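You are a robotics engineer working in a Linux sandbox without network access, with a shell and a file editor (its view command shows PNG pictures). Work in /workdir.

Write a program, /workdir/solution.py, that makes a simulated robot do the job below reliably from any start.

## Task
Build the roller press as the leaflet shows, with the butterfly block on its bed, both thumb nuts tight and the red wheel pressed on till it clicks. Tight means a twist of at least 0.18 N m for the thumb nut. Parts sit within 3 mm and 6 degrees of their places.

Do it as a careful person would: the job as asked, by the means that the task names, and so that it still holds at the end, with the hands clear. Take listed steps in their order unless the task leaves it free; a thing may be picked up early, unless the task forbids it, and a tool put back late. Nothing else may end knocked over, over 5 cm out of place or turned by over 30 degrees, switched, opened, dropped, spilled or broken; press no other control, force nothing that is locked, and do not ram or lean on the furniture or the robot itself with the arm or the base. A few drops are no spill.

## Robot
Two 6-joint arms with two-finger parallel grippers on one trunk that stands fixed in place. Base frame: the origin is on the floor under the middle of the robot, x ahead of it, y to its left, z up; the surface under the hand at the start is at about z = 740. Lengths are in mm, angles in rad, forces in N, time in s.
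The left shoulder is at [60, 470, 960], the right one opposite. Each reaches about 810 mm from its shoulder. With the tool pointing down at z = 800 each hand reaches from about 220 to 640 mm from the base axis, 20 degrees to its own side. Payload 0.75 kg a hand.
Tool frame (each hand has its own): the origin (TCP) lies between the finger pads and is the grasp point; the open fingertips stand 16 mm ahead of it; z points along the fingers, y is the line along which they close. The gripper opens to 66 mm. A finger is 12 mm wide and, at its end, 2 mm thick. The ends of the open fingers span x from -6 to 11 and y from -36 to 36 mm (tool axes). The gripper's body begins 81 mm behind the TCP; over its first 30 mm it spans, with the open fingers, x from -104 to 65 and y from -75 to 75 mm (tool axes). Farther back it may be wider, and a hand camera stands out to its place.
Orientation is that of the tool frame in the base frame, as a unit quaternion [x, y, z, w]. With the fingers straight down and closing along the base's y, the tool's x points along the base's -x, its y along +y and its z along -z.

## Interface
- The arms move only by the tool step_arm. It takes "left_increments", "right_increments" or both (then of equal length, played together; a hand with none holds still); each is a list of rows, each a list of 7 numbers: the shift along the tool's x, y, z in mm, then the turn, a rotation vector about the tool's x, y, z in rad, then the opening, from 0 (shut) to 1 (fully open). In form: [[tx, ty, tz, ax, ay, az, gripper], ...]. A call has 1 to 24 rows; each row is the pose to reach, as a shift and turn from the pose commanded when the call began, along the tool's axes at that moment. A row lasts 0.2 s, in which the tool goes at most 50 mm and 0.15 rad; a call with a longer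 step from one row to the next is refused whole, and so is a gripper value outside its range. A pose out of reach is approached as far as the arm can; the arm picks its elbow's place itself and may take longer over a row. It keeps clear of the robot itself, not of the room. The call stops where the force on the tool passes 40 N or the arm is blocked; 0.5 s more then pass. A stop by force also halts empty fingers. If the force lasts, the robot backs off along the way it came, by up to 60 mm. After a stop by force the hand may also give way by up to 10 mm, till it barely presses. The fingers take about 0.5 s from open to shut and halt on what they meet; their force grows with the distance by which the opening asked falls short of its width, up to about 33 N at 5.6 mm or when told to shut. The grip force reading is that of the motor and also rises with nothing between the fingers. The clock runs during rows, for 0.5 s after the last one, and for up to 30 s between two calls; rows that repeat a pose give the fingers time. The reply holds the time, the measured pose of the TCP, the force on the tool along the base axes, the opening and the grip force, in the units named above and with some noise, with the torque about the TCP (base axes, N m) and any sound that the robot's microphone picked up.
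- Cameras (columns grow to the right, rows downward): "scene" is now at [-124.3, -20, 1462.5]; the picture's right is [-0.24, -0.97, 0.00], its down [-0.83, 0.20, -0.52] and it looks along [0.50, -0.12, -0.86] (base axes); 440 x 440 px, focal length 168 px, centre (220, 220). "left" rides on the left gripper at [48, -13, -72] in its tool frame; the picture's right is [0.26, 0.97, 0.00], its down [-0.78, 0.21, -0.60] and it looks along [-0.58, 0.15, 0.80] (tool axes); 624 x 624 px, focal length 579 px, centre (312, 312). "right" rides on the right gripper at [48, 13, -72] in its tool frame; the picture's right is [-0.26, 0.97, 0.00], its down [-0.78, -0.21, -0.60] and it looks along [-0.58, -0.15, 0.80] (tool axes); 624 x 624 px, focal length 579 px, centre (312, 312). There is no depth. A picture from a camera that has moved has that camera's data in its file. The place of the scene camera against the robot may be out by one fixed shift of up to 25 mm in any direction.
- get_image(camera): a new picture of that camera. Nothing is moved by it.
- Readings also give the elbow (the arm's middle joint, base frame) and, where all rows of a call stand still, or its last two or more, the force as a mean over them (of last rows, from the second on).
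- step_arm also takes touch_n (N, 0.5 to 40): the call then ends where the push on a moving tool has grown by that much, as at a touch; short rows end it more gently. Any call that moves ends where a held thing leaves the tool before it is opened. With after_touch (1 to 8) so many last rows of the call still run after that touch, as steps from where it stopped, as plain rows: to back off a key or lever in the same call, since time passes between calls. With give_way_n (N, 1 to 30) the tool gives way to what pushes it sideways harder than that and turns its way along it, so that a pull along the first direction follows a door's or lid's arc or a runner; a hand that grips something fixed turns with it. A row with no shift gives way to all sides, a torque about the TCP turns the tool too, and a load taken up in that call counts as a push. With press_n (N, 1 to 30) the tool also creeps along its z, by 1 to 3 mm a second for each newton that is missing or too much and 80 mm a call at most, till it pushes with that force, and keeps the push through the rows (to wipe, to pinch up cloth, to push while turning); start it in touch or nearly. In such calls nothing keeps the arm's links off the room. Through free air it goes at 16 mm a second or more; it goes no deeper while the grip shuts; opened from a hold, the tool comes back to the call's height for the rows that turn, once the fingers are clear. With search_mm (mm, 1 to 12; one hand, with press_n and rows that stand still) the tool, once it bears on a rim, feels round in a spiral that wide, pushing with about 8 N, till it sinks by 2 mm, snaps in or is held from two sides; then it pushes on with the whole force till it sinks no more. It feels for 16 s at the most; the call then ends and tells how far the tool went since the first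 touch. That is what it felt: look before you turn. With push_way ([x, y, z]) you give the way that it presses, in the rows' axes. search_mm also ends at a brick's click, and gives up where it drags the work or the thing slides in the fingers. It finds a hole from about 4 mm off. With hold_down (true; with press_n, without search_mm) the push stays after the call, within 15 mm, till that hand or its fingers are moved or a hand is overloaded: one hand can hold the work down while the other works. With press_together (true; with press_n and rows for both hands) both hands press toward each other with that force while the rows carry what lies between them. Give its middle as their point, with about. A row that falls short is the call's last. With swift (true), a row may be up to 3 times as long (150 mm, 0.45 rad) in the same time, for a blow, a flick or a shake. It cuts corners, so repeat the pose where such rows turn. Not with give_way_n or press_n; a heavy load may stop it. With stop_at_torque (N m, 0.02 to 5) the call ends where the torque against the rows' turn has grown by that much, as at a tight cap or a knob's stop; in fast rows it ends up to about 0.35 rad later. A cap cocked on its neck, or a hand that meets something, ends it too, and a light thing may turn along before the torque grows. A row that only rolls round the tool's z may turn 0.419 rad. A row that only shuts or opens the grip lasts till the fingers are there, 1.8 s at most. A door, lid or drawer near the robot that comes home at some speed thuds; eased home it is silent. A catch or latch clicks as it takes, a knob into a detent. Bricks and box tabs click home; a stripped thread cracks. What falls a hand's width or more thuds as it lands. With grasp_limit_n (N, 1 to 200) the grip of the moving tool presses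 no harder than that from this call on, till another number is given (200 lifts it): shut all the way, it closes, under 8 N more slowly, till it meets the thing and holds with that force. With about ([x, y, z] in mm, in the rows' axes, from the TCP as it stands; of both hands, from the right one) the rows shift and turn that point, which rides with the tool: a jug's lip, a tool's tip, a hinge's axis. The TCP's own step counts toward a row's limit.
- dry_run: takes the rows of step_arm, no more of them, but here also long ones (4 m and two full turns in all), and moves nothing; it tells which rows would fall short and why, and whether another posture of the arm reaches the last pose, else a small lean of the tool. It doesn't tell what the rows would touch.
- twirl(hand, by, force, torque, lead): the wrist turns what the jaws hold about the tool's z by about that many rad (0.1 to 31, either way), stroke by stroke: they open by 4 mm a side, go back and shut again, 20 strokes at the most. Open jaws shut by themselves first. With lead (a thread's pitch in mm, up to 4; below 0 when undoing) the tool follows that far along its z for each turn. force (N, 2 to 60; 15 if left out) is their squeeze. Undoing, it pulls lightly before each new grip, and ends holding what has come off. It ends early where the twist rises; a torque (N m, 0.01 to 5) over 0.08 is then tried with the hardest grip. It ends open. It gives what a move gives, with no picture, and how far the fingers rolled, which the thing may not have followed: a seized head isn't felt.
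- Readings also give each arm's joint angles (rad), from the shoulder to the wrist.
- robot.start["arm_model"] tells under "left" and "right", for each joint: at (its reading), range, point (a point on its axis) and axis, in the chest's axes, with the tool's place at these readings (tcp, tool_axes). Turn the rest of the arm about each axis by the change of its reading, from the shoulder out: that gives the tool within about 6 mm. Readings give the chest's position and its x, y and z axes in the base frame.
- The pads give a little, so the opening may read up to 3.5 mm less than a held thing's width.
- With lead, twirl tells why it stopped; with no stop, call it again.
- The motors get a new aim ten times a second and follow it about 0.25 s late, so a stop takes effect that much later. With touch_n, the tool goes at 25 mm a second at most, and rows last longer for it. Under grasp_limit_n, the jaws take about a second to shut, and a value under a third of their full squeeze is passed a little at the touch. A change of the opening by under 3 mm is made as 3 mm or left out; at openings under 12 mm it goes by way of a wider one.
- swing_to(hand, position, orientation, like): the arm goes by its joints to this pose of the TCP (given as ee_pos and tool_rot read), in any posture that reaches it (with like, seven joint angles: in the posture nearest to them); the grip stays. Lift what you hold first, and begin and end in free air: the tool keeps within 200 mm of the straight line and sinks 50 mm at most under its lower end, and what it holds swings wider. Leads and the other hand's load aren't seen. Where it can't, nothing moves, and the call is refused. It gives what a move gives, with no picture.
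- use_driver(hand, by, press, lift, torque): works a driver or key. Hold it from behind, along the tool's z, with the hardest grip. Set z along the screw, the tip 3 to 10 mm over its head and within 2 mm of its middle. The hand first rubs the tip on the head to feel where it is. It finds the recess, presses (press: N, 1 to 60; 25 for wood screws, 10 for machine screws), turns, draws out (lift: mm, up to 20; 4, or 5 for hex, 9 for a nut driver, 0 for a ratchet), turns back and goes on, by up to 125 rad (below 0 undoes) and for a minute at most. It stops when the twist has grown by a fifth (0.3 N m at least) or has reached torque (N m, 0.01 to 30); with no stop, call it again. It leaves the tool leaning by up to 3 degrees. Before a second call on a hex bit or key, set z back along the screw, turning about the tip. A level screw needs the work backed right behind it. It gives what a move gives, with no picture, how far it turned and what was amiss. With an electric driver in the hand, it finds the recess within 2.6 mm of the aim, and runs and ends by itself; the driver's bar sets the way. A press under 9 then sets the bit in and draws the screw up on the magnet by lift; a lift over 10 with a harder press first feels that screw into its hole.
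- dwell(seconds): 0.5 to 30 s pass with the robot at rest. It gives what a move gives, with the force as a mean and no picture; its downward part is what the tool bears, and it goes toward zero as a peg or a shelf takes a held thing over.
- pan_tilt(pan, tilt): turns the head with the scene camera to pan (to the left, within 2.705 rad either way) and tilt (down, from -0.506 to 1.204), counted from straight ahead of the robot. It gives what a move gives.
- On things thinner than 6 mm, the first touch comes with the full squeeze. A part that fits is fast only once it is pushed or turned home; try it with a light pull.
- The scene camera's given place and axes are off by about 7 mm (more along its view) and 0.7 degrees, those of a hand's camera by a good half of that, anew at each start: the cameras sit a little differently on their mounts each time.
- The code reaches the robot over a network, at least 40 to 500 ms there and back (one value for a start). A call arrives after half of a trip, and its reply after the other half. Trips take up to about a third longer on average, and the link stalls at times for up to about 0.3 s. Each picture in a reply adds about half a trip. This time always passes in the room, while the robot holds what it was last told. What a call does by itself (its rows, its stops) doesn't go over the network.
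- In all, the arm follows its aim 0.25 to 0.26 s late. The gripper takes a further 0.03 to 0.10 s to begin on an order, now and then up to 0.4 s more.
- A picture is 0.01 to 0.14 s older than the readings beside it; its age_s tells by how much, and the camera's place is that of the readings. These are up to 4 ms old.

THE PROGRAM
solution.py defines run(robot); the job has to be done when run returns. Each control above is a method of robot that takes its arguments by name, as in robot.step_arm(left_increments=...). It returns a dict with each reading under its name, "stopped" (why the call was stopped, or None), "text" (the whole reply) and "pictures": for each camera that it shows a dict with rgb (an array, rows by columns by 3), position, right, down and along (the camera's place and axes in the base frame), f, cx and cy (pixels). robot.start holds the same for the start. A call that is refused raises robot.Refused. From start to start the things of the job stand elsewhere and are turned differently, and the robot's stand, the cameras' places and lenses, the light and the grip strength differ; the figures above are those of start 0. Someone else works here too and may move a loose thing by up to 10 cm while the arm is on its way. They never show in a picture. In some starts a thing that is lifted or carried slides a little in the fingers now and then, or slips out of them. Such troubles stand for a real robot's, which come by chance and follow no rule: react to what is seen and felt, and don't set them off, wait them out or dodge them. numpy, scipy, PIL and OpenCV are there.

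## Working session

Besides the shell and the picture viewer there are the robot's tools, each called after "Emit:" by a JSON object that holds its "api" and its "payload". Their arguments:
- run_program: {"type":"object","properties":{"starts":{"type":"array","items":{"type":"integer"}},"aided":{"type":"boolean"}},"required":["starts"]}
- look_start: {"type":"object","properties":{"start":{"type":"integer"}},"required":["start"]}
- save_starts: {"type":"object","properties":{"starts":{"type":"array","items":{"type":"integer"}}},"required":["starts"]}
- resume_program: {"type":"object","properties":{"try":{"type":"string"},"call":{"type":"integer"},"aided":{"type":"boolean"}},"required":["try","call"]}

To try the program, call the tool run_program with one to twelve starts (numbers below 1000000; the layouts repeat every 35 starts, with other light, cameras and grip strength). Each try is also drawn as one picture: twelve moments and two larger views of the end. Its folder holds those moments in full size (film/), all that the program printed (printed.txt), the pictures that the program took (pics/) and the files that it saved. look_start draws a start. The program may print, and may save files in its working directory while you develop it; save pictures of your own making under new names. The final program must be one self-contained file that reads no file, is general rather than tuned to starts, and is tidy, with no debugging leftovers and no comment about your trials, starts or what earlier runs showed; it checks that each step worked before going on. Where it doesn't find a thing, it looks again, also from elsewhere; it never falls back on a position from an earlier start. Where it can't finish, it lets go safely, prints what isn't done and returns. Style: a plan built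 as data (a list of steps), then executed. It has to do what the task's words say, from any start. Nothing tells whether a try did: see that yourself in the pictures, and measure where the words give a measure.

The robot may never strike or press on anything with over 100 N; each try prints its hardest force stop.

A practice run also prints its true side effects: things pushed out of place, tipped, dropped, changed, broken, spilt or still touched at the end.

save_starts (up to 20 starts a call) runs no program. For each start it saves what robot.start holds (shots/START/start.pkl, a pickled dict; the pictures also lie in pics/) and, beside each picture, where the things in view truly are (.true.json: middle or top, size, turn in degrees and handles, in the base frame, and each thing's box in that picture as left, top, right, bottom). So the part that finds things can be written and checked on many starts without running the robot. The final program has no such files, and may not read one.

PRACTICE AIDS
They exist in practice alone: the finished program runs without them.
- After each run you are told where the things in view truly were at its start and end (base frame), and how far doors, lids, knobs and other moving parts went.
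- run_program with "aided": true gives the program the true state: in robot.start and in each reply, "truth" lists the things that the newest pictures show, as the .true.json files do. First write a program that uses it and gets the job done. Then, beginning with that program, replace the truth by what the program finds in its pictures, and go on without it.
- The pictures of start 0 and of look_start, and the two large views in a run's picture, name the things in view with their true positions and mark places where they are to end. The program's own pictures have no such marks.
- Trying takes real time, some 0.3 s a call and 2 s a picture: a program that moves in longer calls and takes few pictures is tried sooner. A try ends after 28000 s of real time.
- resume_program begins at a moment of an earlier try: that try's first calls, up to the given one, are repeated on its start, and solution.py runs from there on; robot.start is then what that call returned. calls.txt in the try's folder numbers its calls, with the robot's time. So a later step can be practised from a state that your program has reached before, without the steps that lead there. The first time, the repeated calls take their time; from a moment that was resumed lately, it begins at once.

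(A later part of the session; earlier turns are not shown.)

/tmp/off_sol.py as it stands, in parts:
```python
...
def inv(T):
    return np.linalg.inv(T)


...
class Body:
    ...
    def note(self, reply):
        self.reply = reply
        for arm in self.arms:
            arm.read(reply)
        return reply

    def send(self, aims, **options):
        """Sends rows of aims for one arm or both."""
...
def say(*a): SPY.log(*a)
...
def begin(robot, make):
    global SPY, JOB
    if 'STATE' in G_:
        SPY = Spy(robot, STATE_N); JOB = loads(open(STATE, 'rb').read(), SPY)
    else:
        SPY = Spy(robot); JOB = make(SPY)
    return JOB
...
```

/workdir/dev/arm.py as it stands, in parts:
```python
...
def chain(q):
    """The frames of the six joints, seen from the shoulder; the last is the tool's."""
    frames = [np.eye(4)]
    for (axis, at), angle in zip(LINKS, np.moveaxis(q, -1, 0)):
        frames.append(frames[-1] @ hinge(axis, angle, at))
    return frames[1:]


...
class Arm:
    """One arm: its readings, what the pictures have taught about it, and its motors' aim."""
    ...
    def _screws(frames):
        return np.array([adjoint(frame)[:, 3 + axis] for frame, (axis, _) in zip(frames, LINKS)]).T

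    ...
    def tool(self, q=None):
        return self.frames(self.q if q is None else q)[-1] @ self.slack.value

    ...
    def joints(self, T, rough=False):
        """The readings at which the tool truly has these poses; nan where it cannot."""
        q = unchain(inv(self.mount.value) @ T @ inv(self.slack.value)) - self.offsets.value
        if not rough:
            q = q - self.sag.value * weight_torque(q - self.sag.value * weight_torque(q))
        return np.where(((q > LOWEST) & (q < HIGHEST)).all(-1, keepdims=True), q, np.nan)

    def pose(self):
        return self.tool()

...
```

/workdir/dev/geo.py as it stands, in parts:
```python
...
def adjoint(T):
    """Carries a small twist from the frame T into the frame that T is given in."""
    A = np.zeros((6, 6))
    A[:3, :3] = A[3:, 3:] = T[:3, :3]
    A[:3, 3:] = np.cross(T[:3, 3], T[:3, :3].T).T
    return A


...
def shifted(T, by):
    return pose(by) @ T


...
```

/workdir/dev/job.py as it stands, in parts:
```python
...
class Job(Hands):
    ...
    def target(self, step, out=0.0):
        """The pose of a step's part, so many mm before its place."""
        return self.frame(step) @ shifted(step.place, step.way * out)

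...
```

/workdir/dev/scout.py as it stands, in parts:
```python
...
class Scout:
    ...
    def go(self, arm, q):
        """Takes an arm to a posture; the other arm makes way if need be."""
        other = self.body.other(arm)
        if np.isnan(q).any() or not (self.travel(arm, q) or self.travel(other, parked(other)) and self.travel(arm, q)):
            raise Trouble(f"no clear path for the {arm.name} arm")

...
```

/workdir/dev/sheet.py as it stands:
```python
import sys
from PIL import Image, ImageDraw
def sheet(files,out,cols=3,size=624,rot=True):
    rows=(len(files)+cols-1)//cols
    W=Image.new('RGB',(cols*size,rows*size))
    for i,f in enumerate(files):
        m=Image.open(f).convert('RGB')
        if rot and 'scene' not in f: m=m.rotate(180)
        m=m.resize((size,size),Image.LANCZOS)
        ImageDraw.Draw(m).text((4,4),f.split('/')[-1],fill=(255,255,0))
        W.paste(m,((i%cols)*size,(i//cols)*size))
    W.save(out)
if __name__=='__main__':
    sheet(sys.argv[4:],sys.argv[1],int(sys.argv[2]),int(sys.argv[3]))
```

```bash
cd /workdir/dev; cat hands.py job.py x_dev.py x_spy.py x_try.py mk.py build.py off.py lg.sh sh.py feas.py fakeworld.py
```

```text
from scout import *


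class Hands(Scout):
    """Takes things up and puts them down, by sight."""

    def watch(self, eye, *things):
        """Takes a picture and measures the things in it; gives the fit of the last."""
        picture = self.look(eye)
        return [self.world.match(picture, thing) for thing in things][-1]

    def take(self, arm, thing, berth, k):
        """Shuts a hand on a loose thing in the way of a berth's option."""
        grasp = berth.options[k][0]
        thing.turn(berth.twin(k))
        ready = lambda back: thing.pose() @ grasp.T @ pose((0, 0, -back))
        self.go(arm, arm.joints(ready(BACK_OFF)))
        self.body.grip(arm, OPEN)
        self.watch(arm, thing)
        self.body.grip(arm, berth.opening(k))
        self.body.line(arm, ready(18))
        self.watch(arm, thing)
        self.body.line(arm, ready(0), 5)
        self.body.nudge(arm, (0, 0, 0), ready(0)[:3, 3], 0.5, 2)
        self.body.relax(arm)
        self.body.grip(arm, 0)
        if not -5 < arm.width - grasp.width < 2.5:
            raise Trouble(f"the {thing.kind.name} is not between the fingers")
        thing.hand_to(arm)
        self.belief.loosen(thing.place, adjoint(grasp.T) @ np.diag(spread((0.7, 3, 0.7), (4, 1.5, 4)) ** 2) @ adjoint(grasp.T).T)
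        error = untwist(thing.place.value @ grasp.T)
        J = np.zeros((6, len(self.belief.cov)))
        J[:, thing.place.at] = adjoint(thing.place.value)
        self.belief.impose(J, -error, spread((1e3, 0.5, 1e3), (1, 1e3, 1)))

    def release(self, arm, opening, carrier=None):
        """Lets go of what a hand holds, and draws the hand back."""
        self.body.relax(arm)
        for thing in self.held(arm):
            thing.hand_to(carrier)
        self.body.grip(arm, opening)
        self.body.line(arm, arm.tool() @ pose((0, 0, -BACK_OFF)), 8)

    def haul(self, arm, base, stops):
        """Drags the base over the table through some poses."""
        hold = inv(base.place.value)
        for T in stops:
            for _ in range(3):
                self.body.follow(arm, [arm.joints(T @ hold)], 6, free=False, load=0.9 * arm.lag())
                if np.linalg.norm(untwist(inv(T @ hold) @ arm.tool()) / spread(14, 9)) < 1:
                    break
            else:
                return

    def observe(self, arm, thing, host, T):
        """Turns the other hand's camera on the place where a thing is about to enter its host."""
        tool = T @ inv(thing.place.value)
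        also = hand_solids(tool, arm.width, arm.name) + arm_solids(arm)
        focus = apply(T, thing.shape.middle * (1, 1, 0))
        return self.face(self.body.other(arm), focus, [(thing.shape, T), (host.shape, host.pose())], also)

    def align(self, arm, thing, target, eyes, hosts):
        """Brings a held thing to the pose target(), by what the cameras show."""
        for _ in range(4):
            for eye in eyes:
                self.watch(eye, *hosts, thing)
            error = untwist(inv(target()) @ thing.pose())
            if np.linalg.norm(error / spread((2, 2, 3), 0.8)) > 1:
                self.body.line(arm, target() @ inv(thing.place.value), 5)
            else:
                return self.body.nudge(arm, thing.place.value[:3, 3], target()[:3, 3], 0.45, 4)

    def enter(self, arm, thing, mouth, way):
        """Leads a held thing the first few mm into its guide. False if it sticks at the mouth."""
        tip = thing.place.value[:3, 3]
        for out in (0.5, -3.5, -7, -10):
            self.body.nudge(arm, tip, mouth + way * out, 0.15, 1, free=False)
            if (thing.pose()[:3, 3] - mouth) @ way < -3:
                return True
        return False
from hands import *


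class Job(Hands):
    """Builds the press."""

    def __init__(self, robot):
        super().__init__(robot)
        self.belief, self.steps, self.base = self.body.belief, leaflet_steps(), None

    def drag_base(self, site):
        base, lane = self.base, self.world.middle()[1] + 16
        here = base.pose()
        turn = (yaw_of(site) - yaw_of(here) + 180) % 360 - 180
        marks = np.array([(*here[:2, 3], 0), (here[0, 3], lane, 0), (site[0, 3] + 25, lane, turn), (*site[:2, 3], turn)])
        run = np.r_[0, np.cumsum(np.linalg.norm(np.diff(marks, axis=0) * (1, 1, 1.5), axis=1))]
        marks = np.array([np.interp(np.linspace(0, run[-1], int(run[-1] / 14) + 2), run, column) for column in marks.T]).T
        stops = np.array([pose((x, y, here[2, 3]), rot("z", yaw_of(here) + a)) for x, y, a in marks])
        berth = Berth(BASE, here, UP, 0, Room(obstacles(self.world, base)), 6)
        best = []
        for arm in self.body.arms:
            q = arm.joints(stops[:, None] @ inv(here) @ berth.tools)
            goes = np.cumprod((strain(q) < 5) & (abs(np.diff(q, axis=0, prepend=q[:1])).max(2) < 0.6), axis=0)
            costs = berth.strains(arm) + [grasp.cost for grasp, _ in berth.options] + 20 * (1 - goes.mean(0))
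            costs += [berth.tightness(k) if cost < np.inf else 0 for k, cost in enumerate(costs)]
            best.append((costs.min(), arm, costs.argmin(), goes[:, costs.argmin()].sum()))
        _, arm, k, count = min(best, key=lambda choice: choice[0])
        self.park(self.body.other(arm))
        self.take(arm, base, berth, k)
        self.haul(arm, base, stops[1:count])
        self.release(arm, berth.opening(k))
        base.unsettle((6, 6, 0), (0, 0, 6))
        base.lay_flat()
        self.body.grip(arm, OPEN)
        self.park(arm)
        for eye in self.body.arms:
            self.face(eye, base.middle(), [(base.shape, base.pose())], slopes=(40, 50, 60), distances=(300, 360))
            self.watch(eye, base)

    def host(self, step):
        return self.base if step.host is None else step.host.thing

    def target(self, step, out=0.0):
        """The pose of a step's part, so many mm before its place."""
        return self.frame(step) @ shifted(step.place, step.way * out)

    def frame(self, step):
        """The base's pose as the part that guides a step has it."""
        return self.base.pose() if step.host is None else step.host.thing.pose() @ inv(step.host.place)

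    def lift(self, carry):
        arm, thing = carry.arm, carry.thing
        self.park(self.body.other(arm))
        self.take(arm, thing, carry.pick, carry.taking)
        self.body.line(arm, shifted(arm.tool(), (0, 0, LIFT)), 6, free=False)
        thing.unsettle(1, 1.5)
        self.watch(arm, thing)
        thing.turn(inv(carry.place.twin(carry.putting)))

    def set_down(self, carry):
        arm, thing = carry.arm, carry.thing
        over = lambda up: shifted(carry.place.T, (0, 0, up)) @ inv(thing.place.value)
        self.go(arm, arm.joints(over(LIFT)))
        thing.unsettle(1, 1.5)
        self.watch(arm, thing)
        self.body.line(arm, over(-5), 3, free=False)
        self.release(arm, carry.place.opening(carry.putting))
        thing.unsettle(2, 3)
        self.body.grip(arm, OPEN)
        self.watch(arm, thing)

    def fetch(self, step):
        things = self.loose(step.kind)
        for _ in range(3):
            place = place_berth(step, self.frame(step), Room(obstacles(self.world)))
            carry = next_carry(self.world, things, place)
            if carry is None:
                raise Trouble(f"no way to grip the {step.kind.name}")
            self.lift(carry)
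            if carry.place is place:
                step.thing, step.opening = carry.thing, place.opening(carry.putting)
                return
            self.set_down(carry)
            things = [carry.thing]

    def insert(self, step):
        thing, host = step.thing, self.host(step)
        arm, hosts = thing.carrier, list(dict.fromkeys([self.base, host]))
        way = self.base.pose()[:3, :3] @ step.way
        self.go(arm, arm.joints(self.target(step, step.travel + HOVER) @ inv(thing.place.value)))
        thing.unsettle(1, 1.5)
        seen = self.observe(arm, thing, host, self.target(step, step.travel + 4))
        eyes = [arm] + [self.body.other(arm)] * seen
        for eye in eyes:
            self.watch(eye, *hosts, thing)
        self.body.line(arm, self.target(step, step.travel + 4) @ inv(thing.place.value), 5)
        self.align(arm, thing, lambda: self.target(step, step.travel + 3), eyes, hosts)
        if not self.enter(arm, thing, self.target(step, step.travel)[:3, 3], way):
            raise Trouble(f"the {step.kind.name} does not go in")
        self.body.line(arm, self.target(step, step.short or -2.5) @ inv(thing.place.value), 4, free=False)
        self.release(arm, step.opening, self.base)
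        thing.unsettle(1, 1.5)
        for eye in eyes:
            self.watch(eye, *hosts, thing)
import os, sys, time, pickle, io, base64, zlib, traceback
from PIL import Image
np.set_printoptions(precision=2, suppress=True, linewidth=200)
cv2.setNumThreads(1)
G_ = globals()
def _names():
    out = {}
    for k, v in list(G_.items()):
        if isinstance(v, (Kind, Solid)) or (isinstance(v, type) and v.__module__ == Kind.__module__): out[id(v)] = k
        if isinstance(v, Kind): out[id(v.shape)] = k + '.shape'
    return out
def dumps(obj, robot):
    N = _names(); N[id(robot)] = 'ROBOT'; f = io.BytesIO(); p = pickle.Pickler(f)
    p.persistent_id = lambda o: N.get(id(o))
    class P(pickle.Pickler):
        def persistent_id(self, o): return N.get(id(o))
    P(f).dump(obj); return f.getvalue()
def loads(b, robot):
    class U(pickle.Unpickler):
        def persistent_load(self, k): return robot if k == 'ROBOT' else eval(k, G_)
    return U(io.BytesIO(b)).load()
class Spy:
    """Counts calls and logs them."""
    def __init__(self, robot, n=0):
        self.r, self.n, self.start, self.Refused, self.truth, self.clock = robot, n, robot.start, robot.Refused, robot.start.get('truth'), 0
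        self.f = open('log.txt', 'w')
    def log(self, *a): print(f'[{self.n} {self.clock:.0f}]', *a, file=self.f, flush=True)
    def __getattr__(self, name):
        def call(**k):
            self.n += 1
            r = getattr(self.r, name)(**k)
            self.clock = r.get('clock', self.clock)
            if name == 'get_image': self.truth = r.get('truth')
            if name not in ('get_image', 'step_arm', 'swing_to') or r.get('stopped') or 'out of reach' in r['text'] or 'sound' in r['text'].lower() and 'sound: none' not in r['text'].lower():
                self.log(name, {a: b for a, b in k.items() if 'incr' not in a}, '|'.join(l for l in r['text'].split('\n') if not l.startswith(('left_', 'right_', 'chest', 'head', 'clock')) and 'joints allow' not in l))
            return r
        return call
def overlay(w, pic, name, things=None):
    im = cv2.resize(pic.rgb, None, fx=1.5, fy=1.5, interpolation=cv2.INTER_CUBIC)
    for t in things or [t for t in w.real() if t.kind is not BOARD]:
        u = pic.edge_lines(t.shape, inv(pic.pose()) @ t.pose(), w.blockers(pic, t), 400)[0]
        for p in (u + .5) * 1.5 - .5: cv2.circle(im, tuple((p * 16).astype(int)), 12, (255, 0, 255), -1, cv2.LINE_AA, 4)
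    Image.fromarray(im if pic.eye.name == 'scene' else im[::-1, ::-1]).save(name + '.jpg', quality=88)
def say(*a): SPY.log(*a)
def ypr(T): return Rotation.from_matrix(T[:3, :3]).as_euler('xyz', True)
def six(T): return np.r_[T[:3, 3], ypr(T)].round(1)
def spy_on(cls, name, after=None, before=None):
    f = getattr(cls, name)
    def g(self, *a, **k):
        if before: before(self, *a, **k)
        r = f(self, *a, **k)
        if after: after(self, r, *a, **k)
        return r
    setattr(cls, name, g)
def begin(robot, make):
    global SPY, JOB
    if 'STATE' in G_:
        SPY = Spy(robot, STATE_N); JOB = loads(open(STATE, 'rb').read(), SPY)
    else:
        SPY = Spy(robot); JOB = make(SPY)
    return JOB
def checkpoint(tag):
    open(f'cp_{SPY.n}.pkl', 'wb').write(dumps(JOB, SPY)); say('CHECKPOINT', tag, f'cpu {time.process_time():.0f}')
def rel(t):
    return six(inv(JOB.base.pose()) @ t.pose()) if getattr(JOB, 'base', None) else ''
def _watch(self, eye, *things):
    picture = self.look(eye); fits = []
    for t in things:
        fits.append(self.world.match(picture, t))
    overlay(self.world, picture, f'o{SPY.n:04d}', list(things))
    say('  watch', eye.name, ' | '.join(f'{t.kind.name} ' + (f'q{f.quality:.2f} sh{f.share:.2f} su{f.surprise:.0f}' if f else 'none') for t, f in zip(things, fits)), rel(things[-1]) if things[-1].kind is not BASE else six(things[-1].pose()))
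    return fits[-1]
Hands.watch = _watch
spy_on(World, 'review', after=lambda w, r, p: overlay(w, p, f'o{SPY.n:04d}'))
spy_on(Hands, 'take', before=lambda s, a, t, b, k: say('take', a.name, t.kind.name, 'lean', b.options[k][0].lean, 'w', b.options[k][0].width, six(t.pose())), after=lambda s, r, a, t, b, k: say('  took', a.width, six(t.place.value @ b.options[k][0].T)))
spy_on(Hands, 'release', before=lambda s, a, *r: say('release', [rel(t) for t in s.held(a)], 'lag', (a.lag() * 1000).round(0), a.force))
def _nudged(b, r, arm, point, target, *a, **k):
    if VERBOSE: say('    nudge miss', (target - apply(arm.tool(), point)).round(2), [rel(t) for t in JOB.held(arm)], 'lag', (arm.lag() * 1000).round(0), arm.force)
spy_on(Body, 'nudge', after=_nudged)
VERBOSE = True
def _pre(b, arm, path, *a, **k): arm._q0 = arm.q.copy(); arm._w0 = arm.way.copy()
def _post(b, r, arm, path, *a, **k):
    if JOINTS and abs(path[-1] - arm._q0).max() < 0.06:
        f = lambda v: ' '.join(f'{x:5.1f}' for x in v * 1000)
        n = 3 if abs(path[-1] - arm._q0)[3:].max() < 1e-5 else 6
        say('      ask', f((path[-1] - arm._q0)[:n]), '| miss', f(path[-1] - arm.q), '| aim-q', f((arm.aim - arm.q)[:3]), '| trim', f(arm.trim[:3, 0]), ';', f(arm.trim[:3, 1]))
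spy_on(Body, 'follow', before=_pre, after=_post)
JOINTS = False

def _sent(b, r, aims, **k):
    with open('motors.txt', 'a') as f:
        for a in aims: print(SPY.n, int(a.name == 'left'), *a.q, *a.aim, *a.way, *b.reply[a.name + '_ft_force'], *b.reply[a.name + '_torque'], a.width, file=f)
spy_on(Body, 'send', after=_sent)
def run(robot):
    S = begin(robot, Job)
    try:
        for st in S.steps[FROM:TO]:
            if st.thing is None: S.fetch(st); checkpoint('fetched')
            S.insert(st); checkpoint('inserted')
    except Exception: say(traceback.format_exc()); print(traceback.format_exc()[-300:])
FROM, TO = 2, 13
import sys
from build import build
mods='geo belief arm body shape parts sight world reach layout scout'.split()+[m for m in ('hands','job') if __import__('os').path.exists(f'/workdir/dev/{m}.py')]
head='import os\nos.environ["OPENBLAS_NUM_THREADS"]="1"\n'
extra=''
if len(sys.argv)>3:
    import glob
    extra=f"\nSTATE='{glob.glob(f'/workdir/runs/{sys.argv[2]}*/cp_{sys.argv[3]}.pkl')[0]}';STATE_N={sys.argv[3]}\n"
build(mods+['x_dev','x_spy',sys.argv[1]],extra=extra,head=head)
import sys,re
def build(mods,out='/workdir/solution.py',extra='',head=''):
    imports=[];body=[]
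    for m in mods:
        t=open(f'/workdir/dev/{m}.py').read();keep=[]
        for l in t.split('\n'):
            if re.match(r'from \w+ import \*',l): continue
            if re.match(r'(import|from) [\w.]+',l):
                if l not in imports: imports.append(l)
            else: keep.append(l)
        body.append('\n'.join(keep).strip('\n'))
    src=head+'\n'.join(imports)+'\n\n\n'+'\n\n\n'.join(body)+'\n'+extra
    open(out,'w').write(src);compile(src,out,'exec')
if __name__=='__main__': build(sys.argv[1:])
"""Offline: exec the current dev build and load a checkpoint:  exec(open('off.py').read()); S=load('018',125)"""
import glob,os,sys
os.environ["OPENBLAS_NUM_THREADS"]="1"
import build as _b
_b.build('geo belief arm body shape parts sight world reach layout scout hands job x_dev'.split(),out='/tmp/off_sol.py')
exec(compile(open('/tmp/off_sol.py').read(),'/tmp/off_sol.py','exec'))
def load(run,n,robot=None): return loads(open(glob.glob(f'/workdir/runs/{run}*/cp_{n}.pkl')[0],'rb').read(),robot)
sed 's/array//g; s/\[ */[/g; s/  */ /g; s/\([0-9]\)\.\([] ]\)/\1\2/g' /workdir/runs/$1*/log.txt | cut -c1-${2:-170}
import sys,glob
from PIL import Image,ImageDraw
# sh.py RUN cols size n1 n2 ... (or last:N)
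run,cols,size=sys.argv[1],int(sys.argv[2]),int(sys.argv[3])
f=sorted(glob.glob(f'/workdir/runs/{run}*/o*.jpg'));sel=[]
for a in sys.argv[4:]:
    if a.startswith('last:'): sel+=f[-int(a[5:]):]
    elif '-' in a: lo,hi=map(int,a.split('-'));sel+=[p for p in f if lo<=int(p[-8:-4])<=hi]
    else: sel+=[p for p in f if int(p[-8:-4])==int(a)]
W=Image.new('RGB',(cols*size,(len(sel)+cols-1)//cols*size))
for i,p in enumerate(sel):
    m=Image.open(p).resize((size,size),Image.LANCZOS);ImageDraw.Draw(m).text((3,3),p[-8:-4],fill=(255,255,0));W.paste(m,(i%cols*size,i//cols*size))
W.save('/tmp/a.png')
from fakeworld import *
import sys
for i in map(int,sys.argv[1:]):
    t0=time.time();B,W=world_of(i);o=origin(i);steps=leaflet_steps();base=W.of(BASE)[0];base.place.value[2,3]=742;y0=yaw_of(base.pose())
    site=choose_site(W,steps);t1=time.time();base.place.value=site;out=[]
    done=[]
    for s in steps:
        place=place_berth(s,site,Room(obstacles(W)))
        L=[t for t in W.of(s.kind) if t not in done]
        if not L: out.append('?');continue
        c=next_carry(W,L,place);tag=''
        if c is not None and c.place is not place:
            tag=f'{c.arm.name[0]}{c.cost:.0f}>';c.thing.place.value=c.place.T;c=next_carry(W,[c.thing],place)
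        tag+='NONE' if c is None else f'{c.arm.name[0]}{c.cost:.0f}'+('' if c.place is place else '>>')
        t=c.thing if c else L[0];t.place.value=site@s.place;done.append(t);out.append(tag)
    print(i,o,site[:2,3].round(),round(y0),round(yaw_of(site)),' '.join(out),f'{t1-t0:.0f}s {time.time()-t1:.0f}s',flush=True)
from dv import *
from layout import *
from truth import *
def world_of(i):
    B=fake(pickle.load(open(f'/workdir/shots/{i}/start.pkl','rb')));W=World(B.belief,B.arms);o=origin(i)
    T=truth(i)
    def add(k,P): t=Thing(k,B.belief,P,spread(1,1));t.credit=1;W.things.append(t)
    ch=[t for t in T if t['name']=='slotted cheek'][0];yl=ch['yaw']
    for t in T:
        k=kind_of(t['name'])
        if k is None or k is WHEEL: continue
        R=rot('z',yl if k in(DRIVE,ROLLER) else t['yaw'])
        if t['tilt']>60 and k is PRESSER: R=rot('z',t['yaw'])@rot('x',90)
        P=pose(t['centre']-R@k.shape.middle,R)
        if k.rocks: P[2,3]=max(P[2,3],740)+(3 if 4<t['tilt']<60 else 0)
        add(k,P)
    top=W.of(ROLLER)[0].pose()
    add(WHEEL,top@pose((124,-5,10)))
    add(BOARD,top@pose((40,55,-21),rot('z',90)));add(BOARD,pose((o[0],o[1]-280,740)));add(LEAFLET,pose((o[0]+190,o[1]+30,740)))
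    return B,W
```

```bash
cd /workdir; sh dev/lg.sh 021 200 | tail -90; cat runs/021*/calls.txt | tail -5; cat runs/021*/printed.txt | tail
```

```text
[282 492] watch left bearing q0.70 sh1.00 su4 [378.4 52 2.4 11.3 -10.3 136.7]
[285 495] watch left bearing q0.63 sh1.00 su3 [378.4 52 2.4 11.4 -10.3 136.8]
[288 499] nudge miss [0.34 0.34 0.14] [] lag [0 0 0 0 0 -5] [1.6 -0.6 2.3]
[290 501] took 20.6 [-1.2 0 -0.4 0 0 -0 ]
[292 503] watch left bearing q0.56 sh0.85 su0 [379.4 52.2 23.5 11.6 -10.5 137.1]
[297 514] watch left bearing q0.61 sh0.84 su0 [145 68.5 24.7 -0.1 0.5 -87.4]
[298 517] release [([144.8, 67.3, 3.5, -0.1, 0.1, -86.8])] lag [0 12 1 4 -14 0] [-3.4 5.3 15 ]
[303 522] watch left bearing q0.68 sh1.00 su0 [143.3 67.5 3 0.6 0.4 -86.7]
[305 530] take right bearing lean -20 w 21 [279 78 746.1 0.6 0.4 0.3]
[309 539] watch right bearing q0.71 sh1.00 su5 [143.3 67.3 3.5 -0.3 -0.1 93 ]
[312 542] watch right bearing q0.62 sh1.00 su4 [143.1 67.3 3.5 -0.1 -0.1 92.9]
[315 545] nudge miss [1.68 -1.3 -0.35] [] lag [0 0 0 6 0 -11] [-3.5 -7 1.5]
[317 548] took 20.6 [0.9 -0 -0.1 -0 -0.3 -0 ]
[319 550] watch right bearing q0.65 sh0.84 su0 [140.3 67.7 25.2 0.9 0 92.7]
[319 550] CHECKPOINT fetched cpu 12
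[325 566] watch right base q0.88 sh0.19 su5 | cheek q0.72 sh0.32 su2 | bearing q0.62 sh0.83 su0 [-47.1 -0.6 120.6 -0.1 0.2 0 ]
[326 566] watch left base q0.81 sh0.53 su1 | cheek q0.59 sh0.81 su4 | bearing q0.67 sh0.67 su4 [-47.1 0.1 121.3 0 0.2 -0 ]
[328 568] watch right base q0.90 sh0.18 su1 | cheek q0.65 sh0.34 su1 | bearing q0.63 sh0.83 su1 [-47.4 -0.3 112.3 0 0.1 -0.4]
[329 568] watch left base q0.82 sh0.55 su3 | cheek q0.64 sh0.77 su1 | bearing q0.68 sh0.70 su3 [-47.5 -0.3 112.3 0.1 0.1 -0.4]
[332 571] nudge miss [-0.08 -0.26 -0.47] [([-46.6, 0.3, 112.1, -0 , -0.1, -0.4])] lag [0 0 0 0 0 -5] [3.5 6.6 -3.2]
[333 572] nudge miss [0.06 -0.3 -0.75] [([-46.6, 0.4, 109.9, -0 , 0 , -0.3])] lag [0 3 -3 0 0 -5] [-2.2 -3.1 -0.3]
[334 574] nudge miss [-0.12 1.18 -0.28] [([-48 , 0.1, 105.4, 0.4, 0.5, -0.3])] lag [0 3 -2 0 0 -0] [-1.8 -3.6 0.9]
[335 578] release [([-46.1, -0.2, 34.1, -0.2, 0 , -0.3])] lag [0 5 3 0 -6 1] [-2.5 -1 6.6]
[339 583] watch right base q0.86 sh0.18 su3 | cheek q0.71 sh0.72 su11 | bearing q0.67 sh0.43 su3 [-46.5 -1.3 33.4 -0.4 1 -0.7]
[340 583] watch left base q0.82 sh0.55 su2 | cheek q0.84 sh0.47 su2 | bearing q0.59 sh0.47 su3 [-46.5 -0.9 33.8 -0.3 1 -0.6]
[340 583] CHECKPOINT inserted cpu 13
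[342 590] take left drive roller lean 0 w 30 [406.7 221.6 763.7 0 0.9 -89.2]
[345 595] watch left drive roller q0.60 sh0.60 su2 [293.5 -52.7 20.5 0 0.9 -176.2]
[348 598] watch left drive roller q0.65 sh0.67 su2 [293.5 -52.8 20.4 0 0.8 -176.3]
[351 602] nudge miss [0.84 -1.8 1.69] [] lag [0 0 0 0 0 0] [2.3 -2 -4.5]
[353 604] took 29.3 [-1.1 -0 -1.3 -0 -0 -0 ]
[355 606] watch left drive roller q0.65 sh0.72 su0 [293.3 -53.4 41.6 0.5 0.3 -176.2]
[355 606] CHECKPOINT fetched cpu 14
[362 625] watch left base q0.70 sh0.18 su5 | drive roller q0.68 sh0.70 su4 [-2.5 -0.1 123.9 0.1 0.8 -0.8]
[363 625] watch right base q0.72 sh0.42 su5 | drive roller q0.76 sh0.89 su1 [-2.6 -0.1 123.8 0.1 0.7 -0.8]
[365 627] watch left base q0.73 sh0.18 su3 | drive roller q0.70 sh0.70 su0 [1.2 0.2 114.2 0.2 -0.1 -0 ]
[366 627] watch right base q0.77 sh0.42 su1 | drive roller q0.79 sh0.88 su7 [1.2 0.2 113.9 0.2 -0.1 -0.1]
[370 631] nudge miss [-1.78 1.4 -2.74] [([-1.3, -1.9, 117.7, -0.1, 0.5, 0.3])] lag [-0 0 3 0 -1 0] [5.2 -12.4 -4.1]
[371 633] nudge miss [0.1 -0.33 0.38] [([0.3, 0.1, 112.1, 0.1, -0.1, -0.1])] lag [0 4 -7 0 1 0] [1.5 -4 1.4]
[372 634] nudge miss [1.55 -2.01 0.73] [([1.9, 1.7, 107.8, 0.4, -0.8, -0.1])] lag [0 2 -6 0 -1 0] [-4.1 7.6 -0.8]
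[373 638] release [([-0.5, 0.1, 48.7, 0 , 0.1, 0.3])] lag [0 4 7 1 -11 0] [-0.2 1.5 2.5]
[377 643] watch left base q0.73 sh0.19 su2 | drive roller q0.72 sh0.50 su0 [-0.5 0.1 48.8 -0.2 0.3 0.3]
[378 643] watch right base q0.77 sh0.42 su1 | drive roller q0.69 sh0.50 su4 [-0.4 -0 48.7 -0.2 0.2 0.4]
[378 643] CHECKPOINT inserted cpu 16
[379 649] take left bed rest lean 0 w 12 [473.5 111.3 747.3 -0.6 0 90.1]
[385 662] watch left bed rest q0.67 sh0.69 su7 [187.1 -124.9 4.2 -0.3 -0.1 3.4]
[388 665] watch left bed rest q0.52 sh0.88 su3 [187.2 -124.8 4.2 -0.2 -0.2 3.4]
[391 669] nudge miss [-1.43 -0.28 -1.48] [] lag [0 0 0 0 0 -1] [9.8 -8.7 -2.9]
[393 672] took 10.8 [-0.7 -0 1.5 0 0.2 0 ]
[395 673] watch left bed rest q0.46 sh0.65 su0 [189 -123.7 23.4 0.9 -0.3 3.4]
[395 673] CHECKPOINT fetched cpu 17
[402 694] watch left base q0.58 sh0.03 su1 | bed rest q0.52 sh0.61 su8 [0.1 51.5 32.9 3.8 -1.6 -0 ]
[403 694] watch right base q0.84 sh0.54 su1 | bed rest q0.74 sh0.74 su4 [3.6 51.9 22.4 1.3 -1.3 0.2]
[405 696] watch left base q0.67 sh0.06 su6 | bed rest q0.51 sh0.62 su7 [-2.6 50 26.1 -0 -0.2 -0.1]
[406 696] watch right base q0.86 sh0.54 su0 | bed rest q0.68 sh0.77 su3 [-2.4 50.1 26.1 -0 -0.1 -0.1]
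[408 698] watch left base q0.65 sh0.06 su10 | bed rest q0.46 sh0.61 su0 [-0.5 50.4 23.4 -0 -0.2 -0.4]
[409 698] watch right base q0.85 sh0.53 su0 | bed rest q0.72 sh0.76 su3 [-0.5 50.4 23.4 -0 -0.1 -0.3]
[413 702] nudge miss [-0.84 1.43 -1.59] [([-1.4, 49.1, 24.6, -0.1, 0.4, -0.3])] lag [-0 -0 2 0 0 0] [4.5 -15.2 -2.6]
[414 703] nudge miss [1.54 -2.58 0.74] [([2.5, 51.7, 19.8, 0.3, -0.4, -0.4])] lag [0 4 0 0 0 -0] [-1.4 3.4 4.3]
[415 704] nudge miss [0.32 0.97 -3.02] [([-1 , 50.3, 19.5, 0.1, -0.1, -0.6])] lag [1 1 0 0 0 -1] [-5.3 12.2 5.2]
[416 706] nudge miss [-1.8 3.58 -6.79] [([-3.5, 48 , 19.8, 0 , 0.1, -0.4])] lag [0 4 0 0 -6 -0] [-2.6 4.8 9.6]
[417 707] nudge miss [-1.04 3.11 1.01] [([-3.1, 48.8, 9 , 0.1, -0 , -0.2])] lag [0 4 0 0 5 0] [2 -3 1]
[418 708] release [([-3.1, 49 , 8.7, -0.5, 0.7, -0.1])] lag [0 0 0 0 0 0] [6.6 -14.6 -1.6]
[422 713] watch left base q0.81 sh0.08 su2 | bed rest q0.63 sh0.74 su5 [-1.6 49.9 9.3 0 0.6 -0.3]
[423 713] watch right base q0.85 sh0.52 su1 | bed rest q0.61 sh0.82 su6 [-1 50.1 8.7 -0.1 0.4 -0.4]
[423 713] CHECKPOINT inserted cpu 18
[424 718] take left bed rest lean 20 w 12 [531.2 110 745.7 -1.8 1.2 89.6]
[429 726] watch left bed rest q0.55 sh1.00 su1 [190.7 -180 4.3 0.3 0.2 -176.5]
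[432 729] watch left bed rest q0.55 sh1.00 su4 [191.2 -179.6 4.6 0.2 0.3 -176.5]
[435 733] nudge miss [-1.51 0.42 -2.26] [] lag [0 0 0 -1 0 1] [10.1 -5.7 -3.4]
[437 735] took 11.3 [-1 0 1.9 -0 -0.1 0 ]
[439 737] watch left bed rest q0.51 sh0.57 su2 [191.5 -178.4 25.7 -1.6 -0.5 -175.7]
[439 737] CHECKPOINT fetched cpu 19
[444 749] watch left base q0.78 sh0.16 su10 | bed rest q0.56 sh0.51 su1 [-1.4 -52.3 32.5 -0.2 0.5 -0.1]
[445 749] watch right base q0.81 sh0.47 su2 | bed rest q0.68 sh0.73 su1 [1.4 -52.6 32.1 -1.3 -1.3 -0 ]
[447 751] watch left base q0.68 sh0.18 su7 | bed rest q0.40 sh0.49 su20 [0.2 -48.6 24.3 0.1 -0.3 -0.2]
[448 751] watch right base q0.84 sh0.45 su1 | bed rest q0.68 sh0.74 su2 [0.1 -48.7 24.2 0.1 -0.3 -0.2]
[452 756] nudge miss [0.82 0.03 0.49] [([-0.1, -49.2, 22.5, -0.1, 0.1, -0.4])] lag [0 0 -1 0 0 -3] [8.4 -13.4 -2.3]
[453 757] nudge miss [0.03 -0.59 -0.23] [([0.6, -49.9, 20.7, -0.2, -0 , -0.1])] lag [1 6 -11 0 6 0] [-2.3 3.7 0.2]
[454 758] nudge miss [1.43 -1.07 -4.16] [([1 , -48.5, 20.7, 0 , -0.2, -0.2])] lag [0 11 -7 0 0 0] [-4.4 6.2 0.9]
[455 760] nudge miss [0.12 0.09 -7.01] [([-0.1, -49.9, 20 , 0.1, -0.1, -0.2])] lag [0 10 3 0 -0 0] [-7.2 10.3 4.7]
[456 761] nudge miss [-0.74 3.66 -8.87] [([-3.6, -50.9, 18.9, 0.1, 0.4, 0.2])] lag [0 11 3 1 0 0] [-9.9 14.4 6.3]
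[456 761] Traceback (most recent call last):
 File "solution.py", line 1909, in run
 S.insert(st); checkpoint('inserted')
 ~~~~~~~~^^^^
 File "solution.py", line 1801, in insert
 raise Trouble(f"the {step.kind.name} does not go in")
<run_path>.Trouble: the bed rest does not go in

452 756.2 s step_arm
453 757.3 s step_arm
454 758.3 s step_arm
455 759.8 s step_arm
456 761.2 s step_arm
Traceback (most recent call last):
  File "solution.py", line 1909, in run
    S.insert(st); checkpoint('inserted')
    ~~~~~~~~^^^^
  File "solution.py", line 1801, in insert
    raise Trouble(f"the {step.kind.name} does not go in")
<run_path>.Trouble: the bed rest does not go in
```

```bash
cd /workdir; python3 dev/sheet.py /tmp/l.png 2 700 $(ls runs/006_start1/pics/*.png | head -2) ; ls runs/006_start1/pics runs/021_start1 | head -80
```

```text
runs/006_start1/pics:
000_left.json
000_left.png
000_right.json
000_right.png
000_scene.json
000_scene.png
003_left.json
003_left.png
007_right.json
007_right.png
010_right.json
010_right.png
014_right.json
014_right.png
017_right.json
017_right.png
020_right.json
020_right.png
024_right.json
024_right.png
027_right.json
027_right.png
031_right.json
031_right.png
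034_right.json
034_right.png
038_right.json
038_right.png
041_left.json
041_left.png
045_left.json
045_left.png
048_left.json
048_left.png
052_left.json
052_left.png
055_left.json
055_left.png

runs/021_start1:
calls.txt
cp_254.pkl
cp_276.pkl
cp_319.pkl
cp_340.pkl
cp_355.pkl
cp_378.pkl
cp_395.pkl
cp_423.pkl
cp_439.pkl
film
film.png
log.txt
motors.txt
o0219.jpg
o0222.jpg
o0229.jpg
o0232.jpg
o0238.jpg
o0244.jpg
o0247.jpg
o0254.jpg
o0261.jpg
o0262.jpg
o0264.jpg
o0265.jpg
o0275.jpg
o0276.jpg
o0282.jpg
o0285.jpg
o0292.jpg
o0297.jpg
o0303.jpg
o0309.jpg
o0312.jpg
o0319.jpg
o0325.jpg
o0326.jpg
o0328.jpg
```

```bash
cd /workdir/dev; cat > /tmp/t.py <<'E'
from arm import *
np.set_printoptions(precision=1, suppress=True, linewidth=220)
D=np.loadtxt('/workdir/runs/021_start1/motors.txt')
L=D[D[:,1]==1]
def tau(r):
    q=r[2:8];f=chain(q);p=f[-1][:3,3]
    S=Arm._screws(f);J=adjoint(pose(-p))@S
    return J[:3].T@r[20:23]/1000+J[3:].T@r[23:26]
f=lambda v:' '.join(f'{x:6.1f}' for x in v)
g=lambda v:' '.join(f'{x:5.2f}' for x in v)
for a,b in zip(L,L[1:]):
    if 402<=b[0]<=418 or 444<=b[0]<=456:
        print(int(b[0]),'daim',f((b[8:14]-a[8:14])*1e3),'| dq',f((b[2:8]-a[2:8])*1e3),'| e',f((b[8:14]-b[2:8])*1e3),'| tau',g(tau(b)))
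print(L[-1,2:8])
E
python3 - < /tmp/t.py; cat x_joint.py
```

```text
404 daim   -4.5  -61.1   58.8   10.2  -59.0   -0.6 | dq   -4.1  -21.4   33.4   10.6  -43.9   -2.0 | e   -3.4  -45.5    7.8    3.1  -11.7   -2.1 | tau  0.30 -0.36 -3.26  0.09 -3.27 -0.02
407 daim    7.7  -11.8   32.3   -5.7  -21.1    7.7 | dq    0.3   -8.0   24.0   -0.4  -15.3    5.0 | e    4.0  -49.2   16.1   -2.2  -17.6    0.6 | tau -0.06 -0.71 -3.54  0.03 -3.35  0.00
410 daim    0.9   41.8   -2.6    0.0    0.0    0.0 | dq    1.1   -1.2   15.0   -1.6  -14.3    2.0 | e    3.8   -6.2   -1.5   -0.6   -3.3   -1.4 | tau -0.35 -1.94 -0.40 -0.20  0.64 -0.01
411 daim    0.6  -49.4    3.6    0.0    0.0    0.0 | dq    2.7  -12.4    1.8   -2.3    1.3    0.0 | e    1.7  -43.2    0.3    1.7   -4.6   -1.4 | tau  0.10 -0.64 -3.29  0.07 -3.05  0.00
412 daim   -6.4   43.6  -16.3    0.0    0.0    0.0 | dq   -0.5    7.8   -5.5    0.6   -4.6    0.0 | e   -4.2   -7.4  -10.4    1.1    0.0   -1.4 | tau  0.40  0.22  1.02  0.13  1.06  0.03
413 daim   -0.8  -41.1   21.1    0.0    0.0    0.0 | dq   -0.3   -2.5    1.7   -0.0    3.0    0.0 | e   -4.6  -45.9    8.9    1.1   -3.0   -1.4 | tau -1.02 -0.54 -3.26 -0.29 -3.23  0.01
414 daim   -0.2   45.0   -0.6    0.0    0.0    0.0 | dq   -0.9    2.2   11.7   -0.3    1.5    2.0 | e   -3.9   -3.2   -3.4    1.5   -4.5   -3.4 | tau  0.04 -1.80 -0.14  0.01  0.93 -0.03
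415 daim    6.4   11.1  -24.8    0.0    0.0    0.0 | dq   -0.9   14.4  -27.1    0.9    8.0    1.0 | e    3.4   -6.5   -1.1    0.5  -12.5   -4.4 | tau -0.11 -1.21  1.87 -0.06  2.72  0.01
416 daim   -0.4   13.9  -15.5    0.0    0.0    0.0 | dq    1.6   11.1  -22.4   -0.0    6.4   -1.0 | e    1.3   -3.7    5.9    0.6  -18.9   -3.4 | tau -0.33 -4.53 -1.18 -0.15  1.40  0.02
417 daim   -6.4   11.7    3.8    0.0    0.0    0.0 | dq   -0.6   11.7   13.7   -0.9  -22.8   -4.0 | e   -4.4   -3.7   -4.0    1.4    3.8    0.6 | tau  0.42 -0.95 -1.08  0.07 -0.59 -0.02
418 daim   -0.6  -58.0   54.2    3.9  -45.4   -7.9 | dq   -2.3  -22.5   45.7    4.2  -38.2   -5.0 | e   -2.8  -39.2    4.5    1.1   -3.3   -2.3 | tau  0.24 -1.25 -3.65  0.07 -3.12  0.03
446 daim   12.3  -32.1   45.0  -42.5  -36.7   27.2 | dq    6.1   -0.5   30.6  -36.6  -29.7   19.0 | e    3.1  -49.5   19.4   -6.9  -21.1    5.9 | tau -0.23 -0.09 -1.81 -0.07 -2.08  0.02
449 daim    1.6   37.8  -22.9    0.0    0.0    0.0 | dq    1.1   10.7  -16.4    0.6   -3.7    6.0 | e    3.6  -22.4   12.9   -7.5  -17.3   -0.1 | tau -0.86  2.12  3.32  0.05  2.79  0.00
450 daim    0.0  -35.4   21.8    0.0    0.0    0.0 | dq    0.5  -16.7   36.4   -0.6  -10.9   -2.0 | e    3.1  -41.1   -1.7   -6.9   -6.5    1.9 | tau -0.69  2.65  2.00  0.01  0.83  0.01
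451 daim   -6.2   22.1    5.4    0.0    0.0    0.0 | dq    0.1    0.2    5.2   -1.8   -3.3    0.0 | e   -3.2  -19.2   -1.4   -5.1   -3.2    1.9 | tau  0.27  0.51  1.13  0.24  0.96  0.03
452 daim    0.0  -23.1   -6.4    0.0    0.0    0.0 | dq   -0.1   -0.6   -5.9   -3.2    0.0    7.0 | e   -3.1  -41.8   -1.9   -1.9   -3.2   -5.1 | tau  0.37 -0.45 -2.55 -0.09 -2.73 -0.00
453 daim    7.7   28.7   -5.2    0.0    0.0    0.0 | dq    0.3    0.1    5.5    3.3   -6.6   -4.0 | e    4.2  -13.2  -12.6   -5.2    3.4   -1.1 | tau -0.07  0.35  0.80 -0.06  0.71 -0.03
454 daim   -8.3    6.1    0.9    0.0    0.0    0.0 | dq   -0.9    1.3   -3.0   -0.7    6.9    0.0 | e   -3.1   -8.4   -8.7   -4.5   -3.5   -1.1 | tau -0.45  0.48  1.43 -0.04  1.44 -0.03
455 daim    7.3   13.5  -15.6    0.0    0.0    0.0 | dq    1.9   14.7  -26.7   -2.1   12.2    0.0 | e    2.3   -9.7    2.4   -2.4  -15.8   -1.1 | tau -0.72 -1.25  1.20 -0.12  2.25 -0.01
456 daim    0.0   15.9  -22.1    0.0    0.0    0.0 | dq   -0.2   14.2  -22.8   -3.9   -0.1   -7.0 | e    2.5   -8.0    3.1    1.5  -15.7    5.9 | tau -0.91 -1.61  1.66 -0.27  3.10 -0.05
[-1.   1.1  0.6 -0.2  1.2 -2.4]
from body import *
import pickle
def run(robot):
    B=Body(robot);log=[];L,R=B.arms
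    T0={a:pose(a.shoulder[:3,3]*[1,1,0]+rot('z',-s*45)@[rad,0,0]+[0,0,960],rot('z',-s*45)@DOWN) for a,s,rad in((L,1.,480),(R,-.6,480))}
    B.travel({a:[a.joints(T0[a])] for a in T0})
    def raw(l,r,tag,**k):
        rep=robot.step_arm(left_increments=[list(x)+[1] for x in l],right_increments=[list(x)+[1] for x in r],**k)
        log.append((tag,l[-1],r[-1],{k:v for k,v in rep.items() if k not in('pictures','truth','text')}))
    e=np.eye(6);w=np.array([.2,0,0,0,.001,0])
    for tag,l,r in (('x|z',e[0]*.25,e[2]*.25),('pitch|wrist',e[4]*.001,w),('y|roll',e[1]*.25,e[5]*.001)):
        raw([l*20,l*40,l*60],[r*20,r*40,r*60],tag)
        for i in range(3): raw([l*0],[r*0],tag)
        for i in range(24): raw([l],[r],tag)
    pickle.dump(log,open('log.pkl','wb'))
```

```bash
cd /workdir/dev; cat > x_rep.py <<'E'
def run(robot):
    S = begin(robot, Job); B = S.body
    st = S.steps[6]; thing = st.thing; arm = thing.carrier
    T = S.target(st, st.travel + 25) @ inv(thing.place.value)
    S.go(arm, arm.joints(T))
    q0 = arm.joints(T); q1 = arm.joints(shifted(T, (0, 0, 14)))
    lead = arm.lead(q0, np.sign(q0 - q1))
    f = lambda v: ' '.join(f'{x:6.1f}' for x in v)
    say('q0', q0, 'dq', (q0 - q1) * 1000, 'lead', lead * 1000)
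    def show(tag): say(tag, 'pos', f((arm.tool() - T)[:3, 3]), '| e', f((arm.aim - arm.q) * 1000), '| F', f(arm.force))
    lo = q0 + lead; hi = q1 + arm.lead(q1, -np.sign(q0 - q1))
    for n in (2, 4, 8, 16):
        for k in range(3):
            up = list(np.linspace(lo, hi, 4)[1:]) + [hi]
            s = np.linspace(0, 1, n + 1)[1:]; s = 1 - (1 - s) ** 2
            B.send({arm: up + [hi + (lo - hi) * x for x in s]}); show(f'n{n}')
        B.note(S.robot.dwell(seconds=2)); show('dwell')
    # decaying shake
    mid = q0 + arm.lead(q0, np.zeros(6)); half = (arm.lead(q0, np.ones(6)) - arm.lead(q0, -np.ones(6))) / 2
    say('half', half * 1000)
    for amp, n, hold in ((2, 12, 1), (2, 12, 1), (2, 24, 1), (2, 24, 1), (2, 12, 2), (2, 12, 2), (3, 24, 1), (3, 24, 1)):
        rows = [mid + half * np.array([1, 1, -1, 1, 1, 1]) * np.minimum(amp, (9, 1.2, 9, 9, 9, 9)) * (-1) ** k * (1 - k / (n - 1)) for k in range(n) for _ in range(hold)]
        try: B.send({arm: rows}); show(f'shake{amp} {n} {hold}')
        except Exception as e: say('refused', e)
        B.send({arm: list(np.linspace(mid, hi, 4)[1:])}); B.send({arm: list(np.linspace(hi, mid, 4)[1:])})
E
python3 mk.py x_rep 021 439
```

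```text
(no output)
```

Emit:
{"api": "resume_program", "payload": {"try": "021_start1", "call": 439}}

```text
start 1: the program ran to its end; ended at 849 s after 42 calls; force stops 0; side effects: press rest1 is still touched; picture: runs/022_start1/film.png
truly, at the start (base frame, mm): press base middle [412.0, -84.0, 805.0], turned 110.0 degrees; slotted cheek middle [502.0, 270.0, 796.0], turned -90.0 degrees; brass bearing middle [281.0, 256.0, 756.0], turned -54.0 degrees; pressure block middle [435.0, -220.0, 753.0], turned -168.0 degrees; bed rest middle [527.0, 110.0, 777.0], turned -90.0 degrees; slotted cheek middle [502.0, 205.0, 796.0], turned -90.0 degrees; brass bearing middle [307.0, 314.0, 754.0], turned -137.0 degrees; pressure block middle [316.0, -364.0, 759.0], turned -62.0 degrees; bed rest middle [472.0, 110.0, 777.0], turned -90.0 degrees; drive roller middle [407.0, 202.0, 761.0], turned 180.0 degrees; top roller middle [347.0, 220.0, 761.0], turned -179.0 degrees; press bed middle [447.0, -295.0, 759.0], turned -90.0 degrees; butterfly printing block middle [709.0, -435.0, 747.0], turned 161.0 degrees; press bridge middle [447.0, -382.0, 758.0], turned 0.0 degrees; thumb nut middle [311.0, -316.0, 753.0], turned -121.0 degrees; thumb nut middle [303.0, -443.0, 753.0], turned -87.0 degrees
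truly, at the end (base frame, mm): press base middle [336.0, -69.0, 805.0], turned 87.0 degrees; slotted cheek middle [334.0, -116.0, 800.0], turned 86.0 degrees; pressure block middle [435.0, -220.0, 753.0], turned -168.0 degrees; bed rest middle [388.0, -72.0, 821.0], turned -94.0 degrees; slotted cheek middle [339.0, -22.0, 800.0], turned 87.0 degrees; pressure block middle [316.0, -364.0, 759.0], turned -62.0 degrees; bed rest middle [289.0, -72.0, 793.0], turned 87.0 degrees; drive roller middle [337.0, -48.0, 790.0], turned -3.0 degrees; top roller middle [347.0, 220.0, 761.0], turned -180.0 degrees; press bed middle [447.0, -295.0, 759.0], turned -90.0 degrees; butterfly printing block middle [709.0, -435.0, 747.0], turned 161.0 degrees; press bridge middle [447.0, -382.0, 758.0], turned 0.0 degrees; thumb nut middle [311.0, -316.0, 753.0], turned -121.0 degrees; thumb nut middle [303.0, -443.0, 753.0], turned -87.0 degrees; hand wheel middle [342.0, 96.0, 771.0], turned 177.0 degrees; roller board middle [402.0, 180.0, 747.0], turned -90.0 degrees
```

```bash
cd /workdir; cat runs/022*/log.txt
```

```text
[441 743] q0 [-1.    1.07  0.55 -0.17  1.24 -2.47] dq [ -0.21   4.94  36.94  -2.53 -41.17   8.18] lead [ -2.27 -13.66   8.84  -4.43 -10.45   4.9 ]
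[442 745] n2 pos   -1.0   -0.7    1.7 | e   -1.8  -10.4    7.1    0.4  -10.0   -2.7 | F    2.4   -2.2    2.8
[443 747] n2 pos   -0.8   -0.3   -2.6 | e   -1.6  -13.8    0.4   -1.6   -2.4   -2.7 | F   -2.2    3.9    0.7
[444 749] n2 pos   -0.4   -0.4   -0.6 | e   -1.6  -23.0   25.9   -4.6  -22.5    1.3 | F    1.1   -2.7    2.2
[445 752] dwell {'seconds': 2} 
[445 752] dwell pos   -0.4   -0.5   -2.2 | e   -1.9  -23.6   21.6   -2.9  -16.9    1.3 | F    1.9   -2.4    1.9
[446 754] n4 pos   -0.7   -0.9   -1.4 | e   -1.1  -16.5    9.4   -2.2   -7.2    1.3 | F    2.5   -3.1    2.2
[447 756] n4 pos   -1.8    1.1   -4.8 | e   -1.6  -16.2   -0.6   -1.3   -8.3   -2.7 | F   -0.2    1.4    1.3
[448 758] n4 pos   -0.6   -0.2   -4.1 | e   -1.7  -13.7   -5.2   -1.8    4.0   -0.7 | F    3.1   -5.0    2.0
[449 761] dwell {'seconds': 2} 
[449 761] dwell pos   -0.8    0.1   -5.0 | e   -1.7  -13.3   -8.4   -1.8    5.2   -0.7 | F    1.5   -4.1    1.9
[450 764] n8 pos   -0.9    0.0   -1.0 | e   -1.4  -13.9    6.5   -3.6  -10.1   -0.7 | F    1.3   -1.8    1.9
[451 767] n8 pos   -0.6   -0.6   -1.4 | e   -1.8  -15.8    8.0   -1.3   -7.3    1.3 | F    1.5   -2.2    2.3
[452 770] n8 pos   -1.5    1.2   -8.0 | e   -1.7  -14.0  -15.9   -1.6    7.5    2.3 | F    4.5   -6.5    1.0
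[453 773] dwell {'seconds': 2} 
[453 773] dwell pos   -1.6    1.3   -8.3 | e   -1.6  -14.1  -16.9   -1.6    7.7    2.3 | F    3.6   -4.9    1.0
[454 777] n16 pos   -0.6    0.4   -2.9 | e   -1.9  -16.0    4.6   -3.9   -8.0    1.3 | F   -1.9    3.1    0.9
[455 782] n16 pos   -1.5    0.4   -4.6 | e   -1.6  -10.9  -12.0    0.4    4.6   -4.7 | F    2.1   -0.8    0.4
[456 787] n16 pos   -0.9    0.6   -3.7 | e   -1.7  -13.7   -2.7   -3.4   -3.1    1.3 | F   -0.1    0.4    1.4
[457 790] dwell {'seconds': 2} 
[457 790] dwell pos   -1.1    0.7   -4.1 | e   -1.6  -13.7   -4.2   -3.3   -2.5    1.3 | F    0.3    1.0    1.6
[457 790] half [ 1.91 17.75  6.06  1.93  3.31  3.33]
[458 792] shake2 12 1 pos   -0.5    0.2   -3.1 | e    0.7  -35.5    1.5   -4.2   -5.4    1.0 | F   -0.1   -0.9   -1.5
[461 798] shake2 12 1 pos   -0.1   -0.8    4.4 | e   -0.1  -27.8    9.3   -1.6  -13.0   -1.0 | F   -5.5    8.1   -1.2
[464 806] shake2 24 1 pos    0.2   -0.8    3.2 | e   -0.2  -27.2    3.9   -1.7   -6.5   -1.0 | F    4.1   -6.5    0.2
[467 814] shake2 24 1 pos    0.4   -1.0    5.2 | e    0.1  -30.7   17.7   -3.8  -17.7   -1.0 | F   -1.9    1.6   -0.5
[470 822] shake2 12 2 pos   -1.2   -0.6   -1.1 | e    1.5  -35.2    7.0   -1.9  -10.1   -4.0 | F    0.3    0.6   -1.7
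[473 830] shake2 12 2 pos   -0.3    0.2   -2.9 | e    0.5  -34.6   -0.1   -4.2   -3.5   -1.0 | F   -0.2    1.3   -1.9
[476 838] shake3 24 1 pos   -0.4    0.1   -0.0 | e   -0.1  -31.1    2.2   -1.7   -8.3   -1.0 | F   -0.9    2.0   -1.2
[479 846] shake3 24 1 pos   -0.1   -0.5    3.6 | e   -0.0  -25.7    2.7   -2.1   -8.6   -1.0 | F   -4.4    8.2   -1.1
```

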